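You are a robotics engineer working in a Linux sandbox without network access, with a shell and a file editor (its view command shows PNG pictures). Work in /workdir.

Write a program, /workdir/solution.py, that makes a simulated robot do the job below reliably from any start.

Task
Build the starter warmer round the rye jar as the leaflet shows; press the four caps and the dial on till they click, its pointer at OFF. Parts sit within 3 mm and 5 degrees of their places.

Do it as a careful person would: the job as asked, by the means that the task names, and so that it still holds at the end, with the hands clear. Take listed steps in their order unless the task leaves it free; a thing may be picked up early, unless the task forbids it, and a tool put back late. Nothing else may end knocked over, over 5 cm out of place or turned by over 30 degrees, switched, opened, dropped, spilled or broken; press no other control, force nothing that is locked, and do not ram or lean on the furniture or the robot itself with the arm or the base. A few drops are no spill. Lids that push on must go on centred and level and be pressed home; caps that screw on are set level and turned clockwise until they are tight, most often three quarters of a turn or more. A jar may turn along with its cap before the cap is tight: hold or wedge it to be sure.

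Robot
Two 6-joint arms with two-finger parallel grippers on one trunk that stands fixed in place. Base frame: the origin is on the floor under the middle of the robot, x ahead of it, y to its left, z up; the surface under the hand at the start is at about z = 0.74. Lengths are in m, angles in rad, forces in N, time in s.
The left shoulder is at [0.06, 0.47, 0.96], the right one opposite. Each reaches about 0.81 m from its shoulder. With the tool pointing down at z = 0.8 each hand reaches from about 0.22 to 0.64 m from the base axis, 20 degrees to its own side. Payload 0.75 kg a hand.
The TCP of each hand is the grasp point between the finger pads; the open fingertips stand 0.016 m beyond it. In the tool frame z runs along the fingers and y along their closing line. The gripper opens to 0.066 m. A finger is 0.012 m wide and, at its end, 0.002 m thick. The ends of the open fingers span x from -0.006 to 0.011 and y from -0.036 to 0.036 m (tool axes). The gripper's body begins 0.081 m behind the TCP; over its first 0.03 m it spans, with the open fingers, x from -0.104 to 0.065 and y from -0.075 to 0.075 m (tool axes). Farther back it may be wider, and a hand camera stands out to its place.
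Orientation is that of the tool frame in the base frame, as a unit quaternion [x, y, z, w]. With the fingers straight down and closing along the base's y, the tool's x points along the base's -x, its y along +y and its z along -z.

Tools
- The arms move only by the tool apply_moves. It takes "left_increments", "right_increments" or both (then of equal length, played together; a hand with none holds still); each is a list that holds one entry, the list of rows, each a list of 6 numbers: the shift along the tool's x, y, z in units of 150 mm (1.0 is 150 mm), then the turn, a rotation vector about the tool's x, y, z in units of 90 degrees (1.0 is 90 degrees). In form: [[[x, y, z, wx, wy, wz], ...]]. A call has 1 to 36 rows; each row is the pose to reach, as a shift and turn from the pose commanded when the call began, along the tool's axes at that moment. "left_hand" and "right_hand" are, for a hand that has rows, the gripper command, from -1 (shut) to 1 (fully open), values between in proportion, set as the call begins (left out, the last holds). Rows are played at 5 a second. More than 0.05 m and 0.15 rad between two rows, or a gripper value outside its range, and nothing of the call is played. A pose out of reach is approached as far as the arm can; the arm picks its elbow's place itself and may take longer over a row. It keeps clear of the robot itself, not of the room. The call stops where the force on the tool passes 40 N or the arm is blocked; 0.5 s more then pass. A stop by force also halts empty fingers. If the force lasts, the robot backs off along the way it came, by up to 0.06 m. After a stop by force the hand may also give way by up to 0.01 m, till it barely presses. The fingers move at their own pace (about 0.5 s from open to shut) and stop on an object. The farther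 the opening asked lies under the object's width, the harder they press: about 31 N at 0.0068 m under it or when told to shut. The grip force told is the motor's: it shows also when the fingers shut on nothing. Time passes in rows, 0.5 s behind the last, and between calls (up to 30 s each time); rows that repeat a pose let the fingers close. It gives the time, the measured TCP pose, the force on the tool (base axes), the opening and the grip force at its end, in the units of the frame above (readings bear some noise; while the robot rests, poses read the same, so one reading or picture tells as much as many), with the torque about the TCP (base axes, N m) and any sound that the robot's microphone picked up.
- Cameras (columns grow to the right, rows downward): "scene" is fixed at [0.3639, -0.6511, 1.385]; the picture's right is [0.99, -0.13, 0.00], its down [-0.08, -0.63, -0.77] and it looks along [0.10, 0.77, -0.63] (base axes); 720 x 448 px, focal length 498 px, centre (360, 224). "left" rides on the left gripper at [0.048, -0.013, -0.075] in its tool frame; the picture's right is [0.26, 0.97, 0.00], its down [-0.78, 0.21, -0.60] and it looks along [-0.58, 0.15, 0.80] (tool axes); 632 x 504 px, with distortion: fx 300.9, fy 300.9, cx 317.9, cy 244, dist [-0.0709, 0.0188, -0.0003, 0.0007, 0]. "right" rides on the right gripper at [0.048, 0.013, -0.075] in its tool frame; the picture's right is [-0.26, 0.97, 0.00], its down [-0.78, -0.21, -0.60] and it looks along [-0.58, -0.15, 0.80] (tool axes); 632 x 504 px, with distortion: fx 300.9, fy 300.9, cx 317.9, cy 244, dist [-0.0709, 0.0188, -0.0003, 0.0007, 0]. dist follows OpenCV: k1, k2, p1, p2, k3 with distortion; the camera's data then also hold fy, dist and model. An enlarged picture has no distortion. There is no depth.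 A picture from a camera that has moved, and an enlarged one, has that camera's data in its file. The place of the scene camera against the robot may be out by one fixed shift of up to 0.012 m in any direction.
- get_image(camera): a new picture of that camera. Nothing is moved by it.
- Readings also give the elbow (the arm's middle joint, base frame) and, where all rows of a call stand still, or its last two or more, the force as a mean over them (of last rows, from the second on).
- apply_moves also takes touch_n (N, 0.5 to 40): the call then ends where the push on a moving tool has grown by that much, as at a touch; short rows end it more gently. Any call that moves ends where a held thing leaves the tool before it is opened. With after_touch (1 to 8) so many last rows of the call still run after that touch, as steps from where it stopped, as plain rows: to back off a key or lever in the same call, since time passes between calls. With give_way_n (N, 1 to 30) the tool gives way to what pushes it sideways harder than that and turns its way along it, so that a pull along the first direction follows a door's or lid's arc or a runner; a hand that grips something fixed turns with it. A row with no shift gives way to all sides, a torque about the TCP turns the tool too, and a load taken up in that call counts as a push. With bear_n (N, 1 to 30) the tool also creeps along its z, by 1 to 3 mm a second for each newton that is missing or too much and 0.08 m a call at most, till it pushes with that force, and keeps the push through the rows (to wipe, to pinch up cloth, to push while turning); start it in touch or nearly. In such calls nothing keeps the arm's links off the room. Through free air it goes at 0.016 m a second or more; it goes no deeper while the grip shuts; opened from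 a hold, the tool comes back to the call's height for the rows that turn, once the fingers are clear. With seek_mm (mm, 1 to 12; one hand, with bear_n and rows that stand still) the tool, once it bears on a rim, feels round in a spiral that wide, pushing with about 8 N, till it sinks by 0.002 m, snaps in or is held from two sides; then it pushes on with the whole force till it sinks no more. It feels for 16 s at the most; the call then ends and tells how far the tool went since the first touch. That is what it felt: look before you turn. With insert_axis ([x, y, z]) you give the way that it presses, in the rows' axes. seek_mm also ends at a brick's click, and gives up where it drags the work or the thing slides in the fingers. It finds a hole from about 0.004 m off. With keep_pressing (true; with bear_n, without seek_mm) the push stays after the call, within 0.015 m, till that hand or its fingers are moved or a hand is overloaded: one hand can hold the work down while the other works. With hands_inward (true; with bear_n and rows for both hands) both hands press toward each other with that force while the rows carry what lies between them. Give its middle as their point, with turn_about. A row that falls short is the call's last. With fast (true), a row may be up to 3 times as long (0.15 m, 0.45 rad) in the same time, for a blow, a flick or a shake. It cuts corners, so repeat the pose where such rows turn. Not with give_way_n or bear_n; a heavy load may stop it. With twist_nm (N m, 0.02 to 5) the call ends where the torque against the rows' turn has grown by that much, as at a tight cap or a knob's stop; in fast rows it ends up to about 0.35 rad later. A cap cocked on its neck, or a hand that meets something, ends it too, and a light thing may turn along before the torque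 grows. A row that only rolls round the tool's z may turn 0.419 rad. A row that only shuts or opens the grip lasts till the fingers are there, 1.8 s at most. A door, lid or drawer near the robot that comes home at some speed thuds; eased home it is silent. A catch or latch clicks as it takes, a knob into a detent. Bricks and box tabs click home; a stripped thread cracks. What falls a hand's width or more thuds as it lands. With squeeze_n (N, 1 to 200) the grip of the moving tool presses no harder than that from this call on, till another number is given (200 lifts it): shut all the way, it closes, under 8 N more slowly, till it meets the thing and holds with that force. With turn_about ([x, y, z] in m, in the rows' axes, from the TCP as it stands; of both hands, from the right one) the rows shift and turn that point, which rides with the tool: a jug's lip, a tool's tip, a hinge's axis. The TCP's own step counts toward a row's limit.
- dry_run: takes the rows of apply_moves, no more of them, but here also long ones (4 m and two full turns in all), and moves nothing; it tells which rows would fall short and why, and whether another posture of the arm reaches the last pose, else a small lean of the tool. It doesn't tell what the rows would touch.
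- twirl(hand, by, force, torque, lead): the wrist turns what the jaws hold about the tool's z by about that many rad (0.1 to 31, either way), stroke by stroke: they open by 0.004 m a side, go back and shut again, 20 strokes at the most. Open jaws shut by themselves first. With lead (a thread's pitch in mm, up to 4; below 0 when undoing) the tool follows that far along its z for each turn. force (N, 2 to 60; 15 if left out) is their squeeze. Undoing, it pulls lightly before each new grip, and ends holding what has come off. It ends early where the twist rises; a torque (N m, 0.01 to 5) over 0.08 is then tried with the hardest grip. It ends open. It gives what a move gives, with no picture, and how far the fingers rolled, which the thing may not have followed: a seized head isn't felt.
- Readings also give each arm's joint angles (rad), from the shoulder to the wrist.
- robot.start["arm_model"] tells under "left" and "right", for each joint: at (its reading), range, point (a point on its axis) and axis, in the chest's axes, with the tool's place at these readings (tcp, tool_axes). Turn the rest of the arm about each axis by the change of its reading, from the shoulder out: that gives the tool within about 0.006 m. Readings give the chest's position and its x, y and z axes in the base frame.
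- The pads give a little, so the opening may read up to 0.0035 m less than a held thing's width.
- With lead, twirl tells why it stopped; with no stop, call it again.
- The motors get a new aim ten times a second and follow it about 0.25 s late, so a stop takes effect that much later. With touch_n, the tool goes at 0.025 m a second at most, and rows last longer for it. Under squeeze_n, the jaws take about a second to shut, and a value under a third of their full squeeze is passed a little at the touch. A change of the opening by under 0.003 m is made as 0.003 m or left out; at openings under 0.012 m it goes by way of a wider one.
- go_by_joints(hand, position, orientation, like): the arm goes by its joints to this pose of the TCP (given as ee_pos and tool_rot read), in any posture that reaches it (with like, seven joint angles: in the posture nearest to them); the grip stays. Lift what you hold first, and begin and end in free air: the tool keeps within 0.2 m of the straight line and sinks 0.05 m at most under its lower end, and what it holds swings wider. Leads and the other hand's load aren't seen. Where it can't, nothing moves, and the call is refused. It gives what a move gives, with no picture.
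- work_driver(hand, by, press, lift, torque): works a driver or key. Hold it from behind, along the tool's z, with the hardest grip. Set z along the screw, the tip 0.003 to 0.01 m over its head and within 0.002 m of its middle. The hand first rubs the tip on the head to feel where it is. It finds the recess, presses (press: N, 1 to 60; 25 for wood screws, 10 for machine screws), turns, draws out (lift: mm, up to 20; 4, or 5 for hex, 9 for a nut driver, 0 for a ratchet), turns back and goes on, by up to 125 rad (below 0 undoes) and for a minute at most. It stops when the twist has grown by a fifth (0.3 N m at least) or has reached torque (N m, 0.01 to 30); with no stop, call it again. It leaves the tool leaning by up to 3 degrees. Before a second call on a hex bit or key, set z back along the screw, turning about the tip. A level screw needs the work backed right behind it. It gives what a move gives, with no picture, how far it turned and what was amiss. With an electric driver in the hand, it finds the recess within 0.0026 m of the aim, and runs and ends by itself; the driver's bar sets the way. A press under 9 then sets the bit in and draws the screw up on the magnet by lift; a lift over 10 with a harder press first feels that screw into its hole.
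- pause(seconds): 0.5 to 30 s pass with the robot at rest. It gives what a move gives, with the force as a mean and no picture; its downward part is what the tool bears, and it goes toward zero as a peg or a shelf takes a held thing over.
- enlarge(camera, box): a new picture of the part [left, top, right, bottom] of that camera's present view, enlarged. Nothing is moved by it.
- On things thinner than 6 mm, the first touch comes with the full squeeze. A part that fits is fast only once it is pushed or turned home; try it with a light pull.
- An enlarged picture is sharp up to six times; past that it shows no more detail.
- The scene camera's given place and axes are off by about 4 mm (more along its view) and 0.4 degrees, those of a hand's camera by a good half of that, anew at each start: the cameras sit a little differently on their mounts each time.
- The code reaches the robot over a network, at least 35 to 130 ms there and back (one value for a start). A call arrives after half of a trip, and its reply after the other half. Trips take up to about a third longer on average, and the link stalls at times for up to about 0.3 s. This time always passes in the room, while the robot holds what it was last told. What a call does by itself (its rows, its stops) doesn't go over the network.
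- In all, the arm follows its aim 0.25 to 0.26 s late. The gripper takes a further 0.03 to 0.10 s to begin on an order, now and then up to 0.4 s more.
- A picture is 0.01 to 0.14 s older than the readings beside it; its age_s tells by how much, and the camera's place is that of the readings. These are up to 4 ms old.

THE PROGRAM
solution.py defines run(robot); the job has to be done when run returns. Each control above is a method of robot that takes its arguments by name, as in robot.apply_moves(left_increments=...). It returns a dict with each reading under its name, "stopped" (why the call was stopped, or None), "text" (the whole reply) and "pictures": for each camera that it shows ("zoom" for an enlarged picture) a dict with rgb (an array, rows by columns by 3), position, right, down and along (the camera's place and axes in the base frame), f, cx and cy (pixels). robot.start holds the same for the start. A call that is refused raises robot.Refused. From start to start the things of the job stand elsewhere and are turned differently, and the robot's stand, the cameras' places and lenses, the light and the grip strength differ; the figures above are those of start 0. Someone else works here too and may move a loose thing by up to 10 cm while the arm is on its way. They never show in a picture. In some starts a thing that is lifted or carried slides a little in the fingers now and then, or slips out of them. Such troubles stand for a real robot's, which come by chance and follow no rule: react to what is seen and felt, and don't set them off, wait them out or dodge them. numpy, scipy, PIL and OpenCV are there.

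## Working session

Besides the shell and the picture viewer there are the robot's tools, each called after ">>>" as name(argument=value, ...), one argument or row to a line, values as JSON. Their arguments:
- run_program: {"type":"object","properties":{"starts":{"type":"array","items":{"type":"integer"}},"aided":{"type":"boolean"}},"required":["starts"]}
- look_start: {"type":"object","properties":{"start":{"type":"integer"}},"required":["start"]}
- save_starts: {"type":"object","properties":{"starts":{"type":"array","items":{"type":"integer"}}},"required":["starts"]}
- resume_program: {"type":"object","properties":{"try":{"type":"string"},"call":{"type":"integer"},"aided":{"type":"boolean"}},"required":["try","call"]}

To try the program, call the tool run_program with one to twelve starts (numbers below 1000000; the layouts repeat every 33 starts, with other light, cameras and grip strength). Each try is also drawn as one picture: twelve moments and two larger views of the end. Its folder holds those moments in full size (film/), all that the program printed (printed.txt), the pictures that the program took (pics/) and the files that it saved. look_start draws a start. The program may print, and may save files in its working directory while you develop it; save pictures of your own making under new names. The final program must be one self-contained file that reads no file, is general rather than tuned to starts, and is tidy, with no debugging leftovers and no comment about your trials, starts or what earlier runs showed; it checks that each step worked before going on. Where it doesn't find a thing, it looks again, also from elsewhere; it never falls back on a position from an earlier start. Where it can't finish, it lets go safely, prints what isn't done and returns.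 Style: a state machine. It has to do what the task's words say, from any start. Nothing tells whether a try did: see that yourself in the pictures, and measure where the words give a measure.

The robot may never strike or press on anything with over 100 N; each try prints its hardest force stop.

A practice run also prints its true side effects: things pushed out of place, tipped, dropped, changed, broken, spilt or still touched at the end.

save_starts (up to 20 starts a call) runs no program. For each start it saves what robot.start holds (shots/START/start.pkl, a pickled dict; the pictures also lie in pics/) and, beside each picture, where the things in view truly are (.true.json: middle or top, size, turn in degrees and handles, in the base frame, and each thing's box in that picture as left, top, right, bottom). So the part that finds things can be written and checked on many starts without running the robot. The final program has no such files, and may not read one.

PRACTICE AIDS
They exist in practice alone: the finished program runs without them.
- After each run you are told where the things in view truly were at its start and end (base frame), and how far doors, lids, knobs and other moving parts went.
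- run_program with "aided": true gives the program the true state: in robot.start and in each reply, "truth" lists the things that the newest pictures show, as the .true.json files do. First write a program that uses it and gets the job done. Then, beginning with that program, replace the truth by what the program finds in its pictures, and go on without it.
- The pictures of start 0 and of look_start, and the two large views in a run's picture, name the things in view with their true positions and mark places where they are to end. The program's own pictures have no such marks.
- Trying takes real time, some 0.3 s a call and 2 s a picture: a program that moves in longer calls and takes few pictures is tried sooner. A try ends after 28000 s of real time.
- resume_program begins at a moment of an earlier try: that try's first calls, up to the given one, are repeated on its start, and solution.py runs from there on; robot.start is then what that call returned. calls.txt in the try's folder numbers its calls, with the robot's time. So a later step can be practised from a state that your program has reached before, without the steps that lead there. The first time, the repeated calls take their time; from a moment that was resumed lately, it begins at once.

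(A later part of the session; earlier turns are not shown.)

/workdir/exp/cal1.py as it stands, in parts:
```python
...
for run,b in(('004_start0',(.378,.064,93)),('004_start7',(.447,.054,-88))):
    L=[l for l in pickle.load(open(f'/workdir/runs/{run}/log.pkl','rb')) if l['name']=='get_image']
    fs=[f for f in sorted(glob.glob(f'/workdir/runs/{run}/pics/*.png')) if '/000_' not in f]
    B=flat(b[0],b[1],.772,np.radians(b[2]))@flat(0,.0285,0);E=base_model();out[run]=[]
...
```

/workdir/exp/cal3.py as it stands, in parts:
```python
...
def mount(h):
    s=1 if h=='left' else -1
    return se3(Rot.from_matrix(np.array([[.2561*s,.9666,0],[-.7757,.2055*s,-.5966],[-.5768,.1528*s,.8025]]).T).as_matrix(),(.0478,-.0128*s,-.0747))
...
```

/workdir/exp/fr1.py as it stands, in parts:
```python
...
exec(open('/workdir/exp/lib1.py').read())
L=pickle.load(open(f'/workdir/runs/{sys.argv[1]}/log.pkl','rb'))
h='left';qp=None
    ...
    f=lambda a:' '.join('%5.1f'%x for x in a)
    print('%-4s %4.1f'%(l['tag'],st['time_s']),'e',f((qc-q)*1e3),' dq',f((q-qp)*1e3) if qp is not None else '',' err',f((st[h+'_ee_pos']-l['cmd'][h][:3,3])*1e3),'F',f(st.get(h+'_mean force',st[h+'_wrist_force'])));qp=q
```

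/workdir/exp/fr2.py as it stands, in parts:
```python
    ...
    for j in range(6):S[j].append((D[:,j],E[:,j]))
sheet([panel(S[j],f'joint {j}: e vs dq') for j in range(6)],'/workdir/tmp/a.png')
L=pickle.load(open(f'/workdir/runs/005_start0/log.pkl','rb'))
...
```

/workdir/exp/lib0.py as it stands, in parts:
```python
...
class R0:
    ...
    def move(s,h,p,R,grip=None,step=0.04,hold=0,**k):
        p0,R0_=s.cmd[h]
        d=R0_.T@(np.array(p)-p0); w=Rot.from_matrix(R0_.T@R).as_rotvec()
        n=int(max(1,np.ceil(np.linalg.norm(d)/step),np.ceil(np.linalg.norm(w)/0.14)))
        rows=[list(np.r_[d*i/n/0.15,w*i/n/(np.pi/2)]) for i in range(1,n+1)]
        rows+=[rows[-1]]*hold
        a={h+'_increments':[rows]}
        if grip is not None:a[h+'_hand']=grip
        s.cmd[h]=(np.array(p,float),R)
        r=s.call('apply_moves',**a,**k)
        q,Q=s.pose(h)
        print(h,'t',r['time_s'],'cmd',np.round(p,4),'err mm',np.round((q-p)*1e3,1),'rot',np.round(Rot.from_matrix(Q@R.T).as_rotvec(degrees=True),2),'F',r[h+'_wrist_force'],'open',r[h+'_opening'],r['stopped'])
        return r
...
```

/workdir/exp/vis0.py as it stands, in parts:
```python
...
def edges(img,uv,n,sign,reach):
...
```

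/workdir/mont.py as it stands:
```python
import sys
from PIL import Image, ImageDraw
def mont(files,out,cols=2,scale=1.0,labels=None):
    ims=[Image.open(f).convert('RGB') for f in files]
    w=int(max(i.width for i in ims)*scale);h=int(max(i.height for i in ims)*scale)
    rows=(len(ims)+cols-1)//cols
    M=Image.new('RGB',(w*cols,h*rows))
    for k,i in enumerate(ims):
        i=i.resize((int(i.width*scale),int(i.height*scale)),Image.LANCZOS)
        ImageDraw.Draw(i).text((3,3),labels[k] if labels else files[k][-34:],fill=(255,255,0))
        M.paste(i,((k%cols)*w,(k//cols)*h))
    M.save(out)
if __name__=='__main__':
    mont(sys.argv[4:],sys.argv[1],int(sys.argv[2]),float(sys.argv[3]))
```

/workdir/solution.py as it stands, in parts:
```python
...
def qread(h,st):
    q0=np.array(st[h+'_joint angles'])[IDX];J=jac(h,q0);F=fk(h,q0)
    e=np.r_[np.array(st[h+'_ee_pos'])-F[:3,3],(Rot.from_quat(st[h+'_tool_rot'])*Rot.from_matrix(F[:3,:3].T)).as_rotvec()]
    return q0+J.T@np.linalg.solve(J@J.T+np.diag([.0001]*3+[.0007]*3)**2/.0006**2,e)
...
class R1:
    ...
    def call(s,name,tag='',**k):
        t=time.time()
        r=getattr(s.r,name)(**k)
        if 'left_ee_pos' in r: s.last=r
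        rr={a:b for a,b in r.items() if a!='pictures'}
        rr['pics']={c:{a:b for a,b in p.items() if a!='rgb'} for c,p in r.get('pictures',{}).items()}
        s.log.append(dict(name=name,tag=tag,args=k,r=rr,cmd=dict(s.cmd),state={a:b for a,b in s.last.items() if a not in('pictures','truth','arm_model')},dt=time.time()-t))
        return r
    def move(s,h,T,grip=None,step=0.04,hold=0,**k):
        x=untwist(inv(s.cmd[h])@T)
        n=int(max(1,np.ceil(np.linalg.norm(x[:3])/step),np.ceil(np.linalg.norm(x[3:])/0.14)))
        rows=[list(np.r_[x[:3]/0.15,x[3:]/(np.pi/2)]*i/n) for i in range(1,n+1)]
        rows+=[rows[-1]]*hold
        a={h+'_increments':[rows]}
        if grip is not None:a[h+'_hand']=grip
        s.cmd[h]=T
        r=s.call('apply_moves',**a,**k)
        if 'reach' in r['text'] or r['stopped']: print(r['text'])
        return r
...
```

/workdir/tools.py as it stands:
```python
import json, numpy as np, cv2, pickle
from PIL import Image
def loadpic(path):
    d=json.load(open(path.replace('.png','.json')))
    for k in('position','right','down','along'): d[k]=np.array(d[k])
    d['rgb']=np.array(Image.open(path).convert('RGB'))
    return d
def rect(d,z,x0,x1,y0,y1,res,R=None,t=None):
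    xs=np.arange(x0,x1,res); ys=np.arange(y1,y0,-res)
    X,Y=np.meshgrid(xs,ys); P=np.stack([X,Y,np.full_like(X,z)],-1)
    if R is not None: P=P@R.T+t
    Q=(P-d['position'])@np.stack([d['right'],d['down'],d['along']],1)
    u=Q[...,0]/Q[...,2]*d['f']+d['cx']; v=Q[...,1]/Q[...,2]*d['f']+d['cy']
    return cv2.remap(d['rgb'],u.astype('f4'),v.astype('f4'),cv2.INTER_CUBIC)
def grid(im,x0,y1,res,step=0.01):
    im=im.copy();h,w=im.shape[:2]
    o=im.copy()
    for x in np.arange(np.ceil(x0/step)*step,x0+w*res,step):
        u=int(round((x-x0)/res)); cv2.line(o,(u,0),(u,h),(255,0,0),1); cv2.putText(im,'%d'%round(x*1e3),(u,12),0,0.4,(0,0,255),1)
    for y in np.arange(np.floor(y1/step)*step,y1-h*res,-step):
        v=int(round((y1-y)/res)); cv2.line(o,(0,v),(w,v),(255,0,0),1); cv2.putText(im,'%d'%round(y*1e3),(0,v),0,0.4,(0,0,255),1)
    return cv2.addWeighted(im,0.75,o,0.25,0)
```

```bash
cd /workdir; mkdir -p src
cat > src/a_head.py <<'EOF'
"""Builds the starter warmer round the rye jar, in the leaflet's order.

Lengths are in metres and angles in radians. A pose is a 4 x 4 matrix in the robot's base frame.
"""
from dataclasses import dataclass

import cv2
import numpy as np
from scipy.spatial import ConvexHull
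from scipy.spatial.transform import Rotation

cv2.setNumThreads(1)

MM = 0.001
DEG = np.pi / 180
UP = np.array([0.0, 0.0, 1.0])
TABLE = 0.74


class Setback(Exception):
    """A step did not work; the state machine decides whether to try it again."""


# ---------------------------------------------------------------- poses

def rot(vector):
    return cv2.Rodrigues(np.asarray(vector, float))[0]


def rotvec(matrix):
    return Rotation.from_matrix(matrix).as_rotvec()


def pose(turn=np.eye(3), place=(0, 0, 0)):
    result = np.eye(4)
    result[:3, :3], result[:3, 3] = turn, place
    return result


def flat(x=0.0, y=0.0, z=0.0, yaw=0.0):
    return pose(rot([0, 0, yaw]), (x, y, z))


def inverse(frame):
    return pose(frame[:3, :3].T, -frame[:3, :3].T @ frame[:3, 3])


def twist(six):
    return pose(rot(six[3:]), six[:3])


def untwist(frame):
    return np.r_[frame[:3, 3], rotvec(frame[:3, :3])]


def carry(frame, points):
    return np.asarray(points) @ frame[:3, :3].T + frame[:3, 3]


def raised(frame, height):
    return flat(z=height) @ frame


def yaw_of(frame):
    return np.arctan2(frame[1, 0] - frame[0, 1], frame[0, 0] + frame[1, 1])


def lean_of(frame):
    return np.arccos(np.clip(frame[2, 2], -1, 1))


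def wrap(angle, period=2 * np.pi):
    return (angle + period / 2) % period - period / 2


def unit(vectors):
    return vectors / (np.linalg.norm(vectors, axis=-1, keepdims=True) + 1e-12)


def apart(a, b):
    """Distance between two poses, seen from above."""
    return np.linalg.norm(a[:2, 3] - b[:2, 3])


def pointing_down(place, yaw, tilt=0.0):
    """Tool pose whose camera faces along yaw; tilt swings the fingers that way too."""
    return pose(rot([0, 0, yaw]) @ np.diag([-1.0, 1.0, -1.0]) @ rot([0, -tilt, 0]), place)


# ---------------------------------------------------------------- solids

class Solid:
    """A convex body that can stand in the way of the hand or of a line of sight."""

    def __init__(self, corners):
        self.corners = np.asarray(corners, float)
        self.planes = np.unique(ConvexHull(self.corners).equations.round(7), axis=0)

    def at(self, frame):
        moved = object.__new__(Solid)
        normals = self.planes[:, :3] @ frame[:3, :3].T
        moved.corners = carry(frame, self.corners)
        moved.planes = np.c_[normals, self.planes[:, 3] - normals @ frame[:3, 3]]
        return moved

    def gap(self, points):
        return (points @ self.planes[:, :3].T + self.planes[:, 3]).max(-1)

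    def hides(self, eye, points, margin):
        normals, start = self.planes[:, :3], self.planes[:, :3] @ eye + self.planes[:, 3] - margin
        rate = (points - eye) @ normals.T
        cross = -start / np.where(abs(rate) < 1e-12, 1e-12, rate)
        enter = np.where(rate < 0, cross, 0).max(-1)
        leave = np.where(rate >= 0, cross, 1).min(-1)
        return np.maximum(enter, 0) < np.minimum(leave, 1)


def block(x0, x1, y0, y1, z0, z1):
    return Solid([(x, y, z) for x in (x0, x1) for y in (y0, y1) for z in (z0, z1)])


def slab(half_x, half_y, z0, z1):
    return block(-half_x, half_x, -half_y, half_y, z0, z1)


def drum(radius, z0, z1, x=0.0, y=0.0):
    turns = np.arange(16) * np.pi / 8
    return Solid([(x + radius * np.cos(a), y + radius * np.sin(a), z) for a in turns for z in (z0, z1)])
EOF
cat > src/b_arm.py <<'EOF'


# ---------------------------------------------------------------- arms

UPPER_ARM = np.array([0.05955, 0.0, 0.3])
FOREARM = 0.3
HAND = 0.1998
FINGERTIP = 0.016
WIDEST = 0.066
LOWEST_JOINTS = np.array([-2.9, -1.6, 0.45, -2.6, 0.3, -2.9])
HIGHEST_JOINTS = np.array([2.9, 1.15, 2.9, 2.6, 2.1, 2.9])
ROW_SHIFT, ROW_TURN, MOST_ROWS = 0.045, 0.14, 36


def finger(sign, opening):
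    """One finger in the tool frame, as rings of (z, x from, x to, thickness)."""
    rings = ((FINGERTIP, -0.006, 0.006, 0.002), (-0.02, -0.014, 0.016, 0.014), (-0.081, -0.032, 0.030, 0.026))
    return np.array([(x, sign * (opening / 2 + y), z) for z, x0, x1, thick in rings for x in (x0, x1)
                     for y in (0, thick)])


def hand_points(opening):
    """Points on the fingers, the gripper's body and its camera, in the tool frame."""
    points = []
    for sign in (-1, 1):
        rings = finger(sign, opening).reshape(3, 4, 3)
        for near, far in zip(rings, rings[1:]):
            points += [near + share * (far - near) for share in np.arange(6) / 6]
    body = [(x, y, -0.081) for x in np.linspace(-0.045, 0.045, 7) for y in np.linspace(-0.075, 0.075, 11)]
    bracket = [(x, y, -0.081) for x in np.linspace(-0.104, -0.06, 4) for y in np.linspace(-0.03, 0.03, 5)]
    camera = [(x, y, z) for x, z in ((0.04, -0.066), (0.065, -0.078)) for y in np.linspace(-0.03, 0.03, 5)]
    return np.vstack(points + [body, bracket, camera])


class Arm:
    """One arm: its kinematics with the encoder errors taken out, and moves that allow for its friction."""

    def __init__(self, robot, name):
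        self.robot, self.name = robot, name
        self.side = side = 1 if name == "left" else -1
        self.shoulder = np.array([0.06, 0.47 * side, 0.96])
        self.axes = np.array([[0, 0, -side], [0, 1, 0], [0, 1, 0], [0, 0, -side], [0, 1, 0], [0, 0, -side]], float)
        self.links = np.array([self.shoulder, (0, 0, 0), UPPER_ARM, (0, 0, FOREARM), (0, 0, 0), (0, 0, 0)])
        lens = [[0.2561 * side, 0.9666, 0], [-0.7757, 0.2055 * side, -0.5966], [-0.5768, 0.1528 * side, 0.8025]]
        self.drawn_mount = pose(rot(rotvec(np.transpose(lens))), (0.0478, -0.0128 * side, -0.0747))
        self.mount = self.drawn_mount
        self.offsets = np.zeros(6)
        # A joint starts to move once its aim leads its reading by more than this band.
        self.band = np.array([[-1.8, -28, -4, 3 * side - 1.5, -8, -2.5], [1.8, 6, 10, 3 * side + 1.5, 0, 2.5]]) / 1000
        self.lead = np.zeros(6)
        self.read(robot.start)

    def chain(self, joints):
        frame, frames = np.eye(4), []
        for axis, link, angle in zip(self.axes, self.links, joints):
            frame = frame @ pose(rot(axis * angle), link)
            frames.append(frame)
        return np.array(frames), frame @ flat(z=HAND)

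    def forward(self, joints):
        return self.chain(joints)[1]

    def jacobian(self, joints):
        frames, tool = self.chain(joints)
        axes = np.einsum("nij,nj->ni", frames[:, :3, :3], self.axes)
        return np.r_[np.cross(axes, tool[:3, 3] - frames[:, :3, 3]).T, axes.T]

    def solve(self, tool):
        """The joint readings that put the tool truly at this pose, or None where it is out of reach."""
        wrist = tool[:3, 3] - HAND * tool[:3, 2] - self.shoulder
        upper, crook = np.linalg.norm(UPPER_ARM), np.arctan2(UPPER_ARM[0], UPPER_ARM[2])
        cosine = (wrist @ wrist - upper ** 2 - FOREARM ** 2) / (2 * upper * FOREARM)
        if abs(cosine) > 1:
            return None
        bend, bearing = np.arccos(cosine), np.arctan2(wrist[1], wrist[0])
        lift = np.arctan2(np.hypot(*wrist[:2]), wrist[2]) - np.arctan2(FOREARM * np.sin(bend), upper + FOREARM * cosine)
        rest = (rot([0, 0, bearing]) @ rot([0, lift + bend, 0])).T @ tool[:3, :3]
        joints = np.array([-self.side * bearing, lift - crook, bend + crook,
                           -self.side * np.arctan2(rest[1, 2], rest[0, 2]), np.arccos(np.clip(rest[2, 2], -1, 1)),
                           -self.side * np.arctan2(rest[2, 1], -rest[2, 0])]) - self.offsets
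        return joints if (joints > LOWEST_JOINTS).all() and (joints < HIGHEST_JOINTS).all() else None

    def read(self, reply):
        """Takes in a reply. The joint angles are coarse, so the finer tool pose corrects them."""
        coarse = np.delete(reply[self.name + "_joint angles"], 2)
        tool, slope = self.forward(coarse), self.jacobian(coarse)
        turn = Rotation.from_quat(reply[self.name + "_tool_rot"]).as_matrix()
        miss = np.r_[reply[self.name + "_ee_pos"] - tool[:3, 3], rotvec(turn @ tool[:3, :3].T)]
        noise = np.diag([0.1] * 3 + [0.7] * 3) ** 2 / 0.6 ** 2
        self.joints = coarse + slope.T @ np.linalg.solve(slope @ slope.T + noise, miss)
        self.opening = reply[self.name + "_opening"]
        self.force = np.array(reply[self.name + "_wrist_force"])

    @property
    def tool(self):
        return self.forward(self.joints + self.offsets)

    def bearing(self, place):
        return np.arctan2(place[1] - self.shoulder[1], place[0] - self.shoulder[0])

    def play(self, aims, opening=None, **options):
        """Plays rows given as joint aims, and keeps track of how far the aim leads each joint."""
        start, before = self.joints + self.lead, self.joints
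        origin = inverse(self.forward(start))
        units = np.array([0.15] * 3 + [np.pi / 2] * 3)
        options[self.name + "_increments"] = [[(untwist(origin @ self.forward(aim)) / units).tolist() for aim in aims]]
        if opening is not None:
            options[self.name + "_hand"] = float(np.clip(2 * opening / WIDEST - 1, -1, 1))
        reply = self.robot.apply_moves(**options)
        self.read(reply)
        if reply["stopped"]:
            self.lead = self.band.mean(0)
            return reply
        self.lead = np.clip(aims[-1] - self.joints, *self.band)
        last_leg = np.sign(aims[-1] - ([start] + list(aims))[-min(len(aims) + 1, 4)])
        sliding = (self.joints - before) * last_leg > 0.01
        self.lead = np.where(sliding, np.where(last_leg > 0, self.band[1], self.band[0]), self.lead)
        return reply

    def aims_along(self, path):
        """Joint aims that make the readings follow a path, with each joint's dead band taken up."""
        aims, previous, lead = [], self.joints, self.lead
        for joints in path:
            share = np.clip((joints - previous) / 0.001, -1, 1)
            share = np.where(abs(share) < 0.3, 0, share)
            lead = lead + abs(share) * (np.where(share > 0, self.band[1], self.band[0]) - lead)
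            aims.append(joints + lead)
            previous = joints
        return aims

    def rows_along(self, path, stride=ROW_SHIFT, rest=0):
        """Aims along a path, filled in so that no row is too long."""
        rows, previous = [], self.joints + self.lead
        for aim in self.aims_along(path):
            step = untwist(inverse(self.forward(previous)) @ self.forward(aim))
            count = int(max(np.linalg.norm(step[:3]) / stride, np.linalg.norm(step[3:]) / ROW_TURN)) + 1
            rows += [previous + (aim - previous) * (k + 1) / count for k in range(count)]
            previous = aim
        return rows + rows[-1:] * rest

    def follow(self, path, stride=ROW_SHIFT, rest=0, **options):
        """Goes along a path of joint readings; a stop ends it and is left to the caller."""
        rows = self.rows_along(path, stride, rest)
        for first in range(0, len(rows), MOST_ROWS):
            reply = self.play(rows[first:first + MOST_ROWS], **options)
            if reply["stopped"]:
                break
        return reply

    def line(self, start, goal, stride=0.035):
        """Joint readings along a straight line between two tool poses, or None where it leaves the reach."""
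        shift, turn = goal[:3, 3] - start[:3, 3], rotvec(goal[:3, :3] @ start[:3, :3].T)
        count = int(max(np.linalg.norm(shift) / stride, np.linalg.norm(turn) / 0.12)) + 1
        path = [self.solve(pose(rot(turn * k / count) @ start[:3, :3], start[:3, 3] + shift * k / count))
                for k in range(1, count + 1)]
        return None if any(joints is None for joints in path) else path

    def shift(self, goal, stride=0.035, **options):
        path = self.line(self.tool, goal, stride)
        if path is None:
            raise Setback(f"the {self.name} arm cannot reach {goal[:3, 3].round(3)}")
        return self.follow(path, **options)

    def grip(self, opening, rows=4, **options):
        return self.play([self.joints + self.lead] * rows, opening, **options)

    def looking(self, eye, target, yaw):
        """Tool pose that shows the target above the fingers, from a camera at eye that faces along yaw."""
        sight = self.mount[:3, :3] @ unit(np.array([0.0, -0.42, 1.0]))
        level, wanted = pointing_down((0, 0, 0), yaw)[:3, :3], unit(np.subtract(target, eye))
        axis = np.cross(level @ sight, wanted)
        turn = rot(unit(axis) * np.arctan2(np.linalg.norm(axis), wanted @ level @ sight)) @ level
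        return pose(turn, eye - turn @ self.mount[:3, 3])
EOF
cat > src/c_view.py <<'EOF'


# ---------------------------------------------------------------- pictures

class View:
    """A picture with the pose of its camera. Its features are per-pixel measures of colour."""

    def __init__(self, picture, arm=None):
        self.rgb = np.asarray(picture["rgb"])
        self.size = np.array(self.rgb.shape[1::-1])
        self.focal, self.centre = picture["f"], np.array([picture["cx"], picture["cy"]])
        self.distortion = picture.get("dist")
        axes = np.stack([picture["right"], picture["down"], picture["along"]], 1)
        self.told = pose(rot(rotvec(axes)), picture["position"])
        self.arm, self.white, self.features = arm, np.ones(3), {}
        if arm:
            self.joints, self.opening = arm.joints, arm.opening
        self.place()

    def place(self):
        """Sets the camera's pose by what is now known of its arm."""
        self.frame, self.fingers = self.told, []
        if self.arm:
            self.tool = self.arm.forward(self.joints + self.arm.offsets)
            self.frame = self.tool @ self.arm.mount
            self.fingers = [Solid(finger(sign, self.opening)).at(self.tool) for sign in (-1, 1)]
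        self.eye = self.frame[:3, 3]

    def pixels(self, points):
        seen = (points - self.eye) @ self.frame[:3, :3]
        depth = np.maximum(seen[..., 2], 1e-3)
        x, y = seen[..., 0] / depth, seen[..., 1] / depth
        if self.distortion is not None:
            k1, k2, p1, p2, k3 = self.distortion
            r2 = np.minimum(x * x + y * y, 4)
            gain = 1 + r2 * (k1 + r2 * (k2 + r2 * k3))
            x, y = x * gain + 2 * p1 * x * y + p2 * (r2 + 2 * x * x), y * gain + p1 * (r2 + 2 * y * y) + 2 * p2 * x * y
        return np.stack([x, y], -1) * self.focal + self.centre

    def shows(self, points, screens=(), margin=0.002):
        """Which points lie in the picture and behind neither a finger nor one of the screens."""
        pixels = self.pixels(points)
        shown = ((pixels > 3) & (pixels < self.size - 4)).all(-1)
        for solid in self.fingers:
            shown &= ~solid.hides(self.eye, points, margin)
        for solid, extra in screens:
            shown &= ~solid.hides(self.eye, points, extra)
        return shown

    def feature(self, name):
        if name not in self.features:
            if len(self.features) > 3:
                self.features.clear()
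            self.features[name] = colour_feature(self.rgb.astype("f4") / self.white.astype("f4"), name)
        return self.features[name]


def colour_feature(rgb, name):
    red, green, blue = rgb[..., 0], rgb[..., 1], rgb[..., 2]
    if name == "blue":
        return np.ascontiguousarray(blue)
    total = red + green + blue
    if name == "light":
        return total / 3
    raise ValueError(name)


def sample(image, pixels):
    pixels = np.clip(pixels, -1e4, 1e4).astype("f4")
    return cv2.remap(image, pixels[..., 0], pixels[..., 1], cv2.INTER_LINEAR, borderMode=cv2.BORDER_REPLICATE)


def nearest_edges(image, pixels, normals, signs, reach):
    """Offset along each normal to the best edge of the given sign (0: either), and that edge's strength."""
    steps = np.arange(-reach - 2, reach + 2.01, 0.5)
    across = pixels[:, None] + steps[None, :, None] * normals[:, None]
    along = (normals[:, ::-1] * [-1, 1])[:, None]
    profile = sum(sample(image, across + k * along) for k in (-1.5, -0.5, 0.5, 1.5)) / 4
    slope = (profile[:, 4:] - profile[:, :-4] + profile[:, 3:-1] - profile[:, 1:-3]) / 3
    slope = np.where(signs[:, None] == 0, abs(slope), slope * signs[:, None])
    inner, steps = slope[:, 1:-1], steps[3:-3]
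    merit = np.where((inner >= slope[:, :-2]) & (inner > slope[:, 2:]), inner, 0) * np.exp(-0.5 * (steps / reach) ** 2)
    best, rows = merit.argmax(1), np.arange(len(pixels))
    before, peak, after = (slope[rows, best + k] for k in range(3))
    finer = np.clip(0.5 * (before - after) / np.minimum(before - 2 * peak + after, -1e-6), -1, 1)
    return steps[best] + 0.5 * finer, np.where(merit.max(1) > 0, peak, 0)


# An outline is a list of (feature, sign, rows of point and tangent). With sign 1 the feature is
# higher on the tangent's left as the camera sees it, with -1 lower, with 0 either.

def segment(start, end, count):
    start, end = np.array(start, float), np.array(end, float)
    shares = (np.arange(count)[:, None] + 0.5) / count
    return np.c_[start + shares * (end - start), np.tile(unit(end - start), (count, 1))]


def rectangle(x0, x1, y0, y1, z, trim, spacing):
    """The sides of a level rectangle without its corners, anticlockwise from above."""
    sides = (((x0 + trim, y0), (x1 - trim, y0)), ((x1, y0 + trim), (x1, y1 - trim)),
             ((x1 - trim, y1), (x0 + trim, y1)), ((x0, y1 - trim), (x0, y0 + trim)))
    return np.vstack([segment((*a, z), (*b, z), max(2, round(np.hypot(*np.subtract(a, b)) / spacing)))
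                      for a, b in sides])


def arc(radius, z, first=0.0, last=2 * np.pi, count=48, x=0.0, y=0.0):
    turns = first + (last - first) * (np.arange(count) + 0.5) / count
    cos, sin, way = np.cos(turns), np.sin(turns), np.sign(last - first)
    return np.c_[x + radius * cos, y + radius * sin, np.full(count, z), -sin * way, cos * way, np.zeros(count)]


@dataclass
class Fit:
    frame: np.ndarray
    support: float  # the share of the outline in view that was found in the pictures
    count: int  # how many outline points were found
    information: np.ndarray


def measure(view, outline, frame, reach, screens):
    """Looks for an outline's edges near where a pose puts them; reach is in pixels."""
    found = []
    for name, sign, rows in outline(carry(inverse(frame), view.eye)):
        rows = rows[view.shows(carry(frame, rows[:, :3]), screens)]
        if len(rows):
            points = carry(frame, rows[:, :3])
            pixels = view.pixels(points)
            tangents = unit(view.pixels(points + 1e-4 * rows[:, 3:] @ frame[:3, :3].T) - pixels)
            normals = tangents[:, ::-1] * [1, -1]
            offsets, strengths = nearest_edges(view.feature(name), pixels, normals, np.full(len(rows), sign), reach)
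            found.append(np.c_[rows[:, :3], pixels + offsets[:, None] * normals, normals, strengths])
    return np.vstack(found) if found else np.zeros((0, 8))


def fit(views, outline, guess, spread, reaches, screens=(), prior=None):
    """Moves a pose till its outline lies on the pictures' edges.

    spread is how far the pose may lie from the prior (by default the guess), along and about its own
    axes; reaches are the search distances of the passes, in metres.
    """
    frame, prior = guess, guess if prior is None else prior
    stiffness = np.diag(1 / np.square(spread))
    for reach in reaches:
        marks = []
        for view in views:
            pixels = np.clip(reach * view.focal / np.linalg.norm(frame[:3, 3] - view.eye), 1.5, 40)
            marks.append((view, pixels, measure(view, outline, frame, pixels, screens)))
        for _ in range(4):
            information, pull, count, total = np.zeros((6, 6)), np.zeros(6), 0, 0
            for view, pixels, rows in marks:
                total += len(rows)
                rows = rows[rows[:, 7] > 1.5]
                points, normals = carry(frame, rows[:, :3]), rows[:, 5:7]
                here = view.pixels(points)
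                miss = ((here - rows[:, 3:5]) * normals).sum(1)
                slope = np.stack([((view.pixels(points + 1e-5 * axis) - here) * normals).sum(1) / 1e-5
                                  for axis in frame[:3, :3].T], 1)
                slope = np.c_[slope, np.cross(rows[:, :3], slope)]
                weight = 1 / (1 + (miss / (0.3 * pixels)) ** 2) ** 2 / (0.7 + 0.15 * pixels) ** 2
                information += slope.T @ (slope * weight[:, None])
                pull += slope.T @ (weight * miss)
                count += int((abs(miss) < 0.4 * pixels).sum())
            pull += stiffness @ untwist(inverse(prior) @ frame)
            frame = frame @ twist(-np.linalg.solve(information + stiffness, pull))
    return Fit(frame, count / max(total, 1), count, information)


class Grid:
    """A level patch of the room, as a picture from above: columns along x, rows along y."""

    def __init__(self, x0, x1, y0, y1, cell):
        self.xs, self.ys, self.cell = np.arange(x0, x1, cell), np.arange(y0, y1, cell), cell

    def points(self, z):
        x, y = np.meshgrid(self.xs, self.ys)
        return np.stack([x, y, np.full_like(x, z)], -1)

    def seen(self, view, image, z):
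        """What a view's image shows at each cell at height z, and where it shows anything."""
        points = self.points(z)
        shown = view.shows(points[::3, ::3], margin=0.004).repeat(3, 0).repeat(3, 1)
        return sample(image, view.pixels(points)), shown[:len(self.ys), :len(self.xs)]

    def stencil(self, half, yaw=0.0):
        """The x and y of a square of cells, in axes turned by yaw."""
        steps = np.arange(-int(half / self.cell), int(half / self.cell) + 1) * self.cell
        x, y = np.meshgrid(steps, steps)
        return x * np.cos(yaw) + y * np.sin(yaw), y * np.cos(yaw) - x * np.sin(yaw)

    def peaks(self, score, count, distance):
        """The highest cells of a score, each at least so far from the others, as (score, row, column)."""
        score, found = score.copy(), []
        for _ in range(count):
            row, column = np.unravel_index(score.argmax(), score.shape)
            found.append((score[row, column], row, column))
            cv2.circle(score, (int(column), int(row)), int(distance / self.cell), -1e9, -1)
        return found


def spread_over(image, stencil):
    return cv2.filter2D(image.astype("f4"), -1, stencil.astype("f4"), borderType=cv2.BORDER_CONSTANT)


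def likeness(image, shown, pattern, area):
    """Normalised correlation of a pattern over its area with the shown part of an image."""
    shown = shown.astype("f4")
    image = (image - image.mean()) / (image.std() + 1e-6) * shown
    cells = spread_over(shown, area) + 1e-3
    sum_image, sum_pattern = spread_over(image, area), spread_over(shown, pattern * area)
    both = spread_over(image, pattern * area) - sum_image * sum_pattern / cells
    own = spread_over(image * image, area) - sum_image ** 2 / cells
    other = spread_over(shown, pattern ** 2 * area) - sum_pattern ** 2 / cells
    return np.where(cells > 0.6 * area.sum(), both / np.sqrt(np.maximum(own * other, 1)), 0)
EOF
cat > dev.py <<'EOF'


# ================================================================ development harness
import pickle as _pk, time as _tm, os as _os, traceback as _tb
class Logged:
    def __init__(s, robot):
        s._r = robot; s.start = robot.start; s.Refused = robot.Refused; s.log = []; s.truth = robot.start.get('truth')
        s.log.append(('start', {}, s._slim(robot.start), 0))
    def _slim(s, r):
        d = {a: b for a, b in r.items() if a != 'pictures'}
        d['pictures'] = {c: {a: b for a, b in p.items() if a != 'rgb'} for c, p in r.get('pictures', {}).items()}
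        return d
    def __getattr__(s, name):
        if name.startswith('_'): raise AttributeError(name)
        def call(**k):
            t = _tm.time()
            try: r = getattr(s._r, name)(**k)
            except s.Refused as e:
                s.log.append((name, k, {'refused': str(e)}, 0)); print('REFUSED', e); raise
            s.log.append((name, k, s._slim(r), _tm.time() - t))
            if r.get('truth'): s.truth = r['truth']
            extra = [l for l in r['text'].split('\n') if not l.startswith(('time_s', 'left_', 'right_', 'chest', 'left joints', 'right joints', 'taken')) and 'of its own' not in l]
            if extra: print('   [%d %.1fs]' % (len(s.log) - 1, r.get('time_s', 0)), ' | '.join(extra)[:400])
            return r
        return call
    def save(s):
        _pk.dump(s.log, open('log.pkl', 'wb'))
def run(robot):
    robot = Logged(robot)
    np.set_printoptions(precision=4, suppress=True, linewidth=200)
    try: dev_run(robot)
    except Exception: _tb.print_exc(); print(_tb.format_exc())
    finally: robot.save()
EOF
cat > build.py <<'EOF'
import sys,glob
src=''.join(open(f).read() for f in sorted(glob.glob('/workdir/src/*.py')))
if sys.argv[1]!='final':
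    src+=open('/workdir/dev.py').read()+'\n'+open(sys.argv[1]).read()
open('/workdir/solution.py','w').write(src)
compile(src,'solution.py','exec'); print(len(src.split('\n')),'lines')
EOF
cat > lab.py <<'EOF'
"""offline helpers: exec(open('/workdir/lab.py').read())"""
import glob as _g, pickle, sys, json, time
for _f in sorted(_g.glob('/workdir/src/*.py')): exec(compile(open(_f).read(),_f,'exec'))
from PIL import Image, ImageDraw
np.set_printoptions(precision=3,suppress=True,linewidth=200)
def overlay(view,items,k=1,im=None):
    im=cv2.resize(view.rgb,None,fx=k,fy=k,interpolation=cv2.INTER_CUBIC) if im is None else im
    for pts,col in items:
        for u in view.pixels(np.asarray(pts).reshape(-1,3)):
            if np.all(abs(u)<5e3): cv2.circle(im,tuple(int(a) for a in np.round(((u+.5)*k-.5)*16)),16,col,-1,cv2.LINE_AA,4)
    return im
def wire(solid,n=12):
    h=ConvexHull(solid.corners);P=[]
    for i,s in enumerate(h.simplices):
        for j,nb in enumerate(h.neighbors[i]):
            if nb>i and abs(h.equations[i,:3]@h.equations[nb,:3])<.9999:
                a,b=solid.corners[np.delete(s,j)];P.append(a+np.linspace(0,1,n)[:,None]*(b-a))
    return np.vstack(P)
def tile(ims,out='/workdir/tmp/a.png',cols=3,labels=None):
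    h=max(i.shape[0] for i in ims);w=max(i.shape[1] for i in ims);M=np.zeros((h*((len(ims)+cols-1)//cols),w*cols,3),'u1')
    for k,i in enumerate(ims):
        i=np.ascontiguousarray(i if i.ndim==3 else np.dstack([i]*3)).clip(0,255).astype('u1')
        if labels: cv2.putText(i,str(labels[k]),(3,14),0,.45,(255,255,0),1,cv2.LINE_AA)
        M[k//cols*h:k//cols*h+i.shape[0],k%cols*w:k%cols*w+i.shape[1]]=i
    Image.fromarray(M).save(out)
class Replay:
    """plays back a logged run"""
    class Refused(Exception): pass
    def __init__(s,run):
        s.dir=f'/workdir/runs/{run}';s.log=pickle.load(open(s.dir+'/log.pkl','rb'));s.i=0
        files=sorted((f for f in _g.glob(s.dir+'/pics/*.png') if '/000_' not in f),key=lambda f:int(f.split('/')[-1].split('_')[0]))
        s.files={}
        idx=[i for i,l in enumerate(s.log) if i and l[2].get('pictures')]
        for i,f in zip(idx[::-1],files[::-1]): s.files[i]=f
        s.start=s.reply(0);s.truth=s.start.get('truth')
    def reply(s,i):
        r=dict(s.log[i][2])
        if 'refused' in r: raise s.Refused(r['refused'])
        r['pictures']={c:dict(p,rgb=np.array(Image.open(s.files[i] if i else f'{s.dir}/pics/000_{c}.png').convert('RGB'))) for c,p in r['pictures'].items() if i or _g.glob(f'{s.dir}/pics/000_{c}.png')}
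        return r
    def __getattr__(s,name):
        if name.startswith('_'): raise AttributeError(name)
        def call(**k):
            s.i+=1
            if s.i>=len(s.log) or s.log[s.i][0]!=name: raise EOFError(f'replay ends at {s.i}: {name}')
            return s.reply(s.i)
        return call
def truth(start):
    seen={}
    for c in('scene','left','right'):
        for t in json.load(open(f'/workdir/shots/{start}/pics/000_{c}.true.json'))['things']: seen[(t['name'],tuple(t['centre']))]=t
    return list(seen.values())
class Shot:
    def __init__(s,n): s.start=pickle.load(open(f'/workdir/shots/{n}/start.pkl','rb'))
EOF
python3 - <<'EOF'
exec(open('/workdir/lab.py').read())
ims=[]
for n in(0,5):
  r=Shot(n)
  for h in('left','right'):
    a=Arm(r,h);print(a.solve(a.tool)-a.joints)
    v=View(r.start['pictures'][h],a)
    ims.append(overlay(v,[(wire(f,30),(0,255,0)) for f in v.fingers]))
r=Replay.__new__(Replay)
import tools
v=View(tools.loadpic('/workdir/runs/002_start0/pics/001_zoom.png'));a=Arm(Shot(0),'right')
ims.append(overlay(v,[(carry(a.tool,hand_points(.066)),(0,255,0))]))
r=Shot(6);v=View(r.start['pictures']['scene']);a=Arm(r,'left')
ims.append(overlay(v,[(carry(a.tool,hand_points(.066)),(0,255,0))],k=2)[:504,500:1220])
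tile(ims)
EOF
```

```text
[ 0.  0. -0.  0.  0.  0.]
[ 0. -0.  0.  0.  0.  0.]
[-0. -0.  0. -0. -0. -0.]
[ 0. -0.  0.  0.  0.  0.]
```

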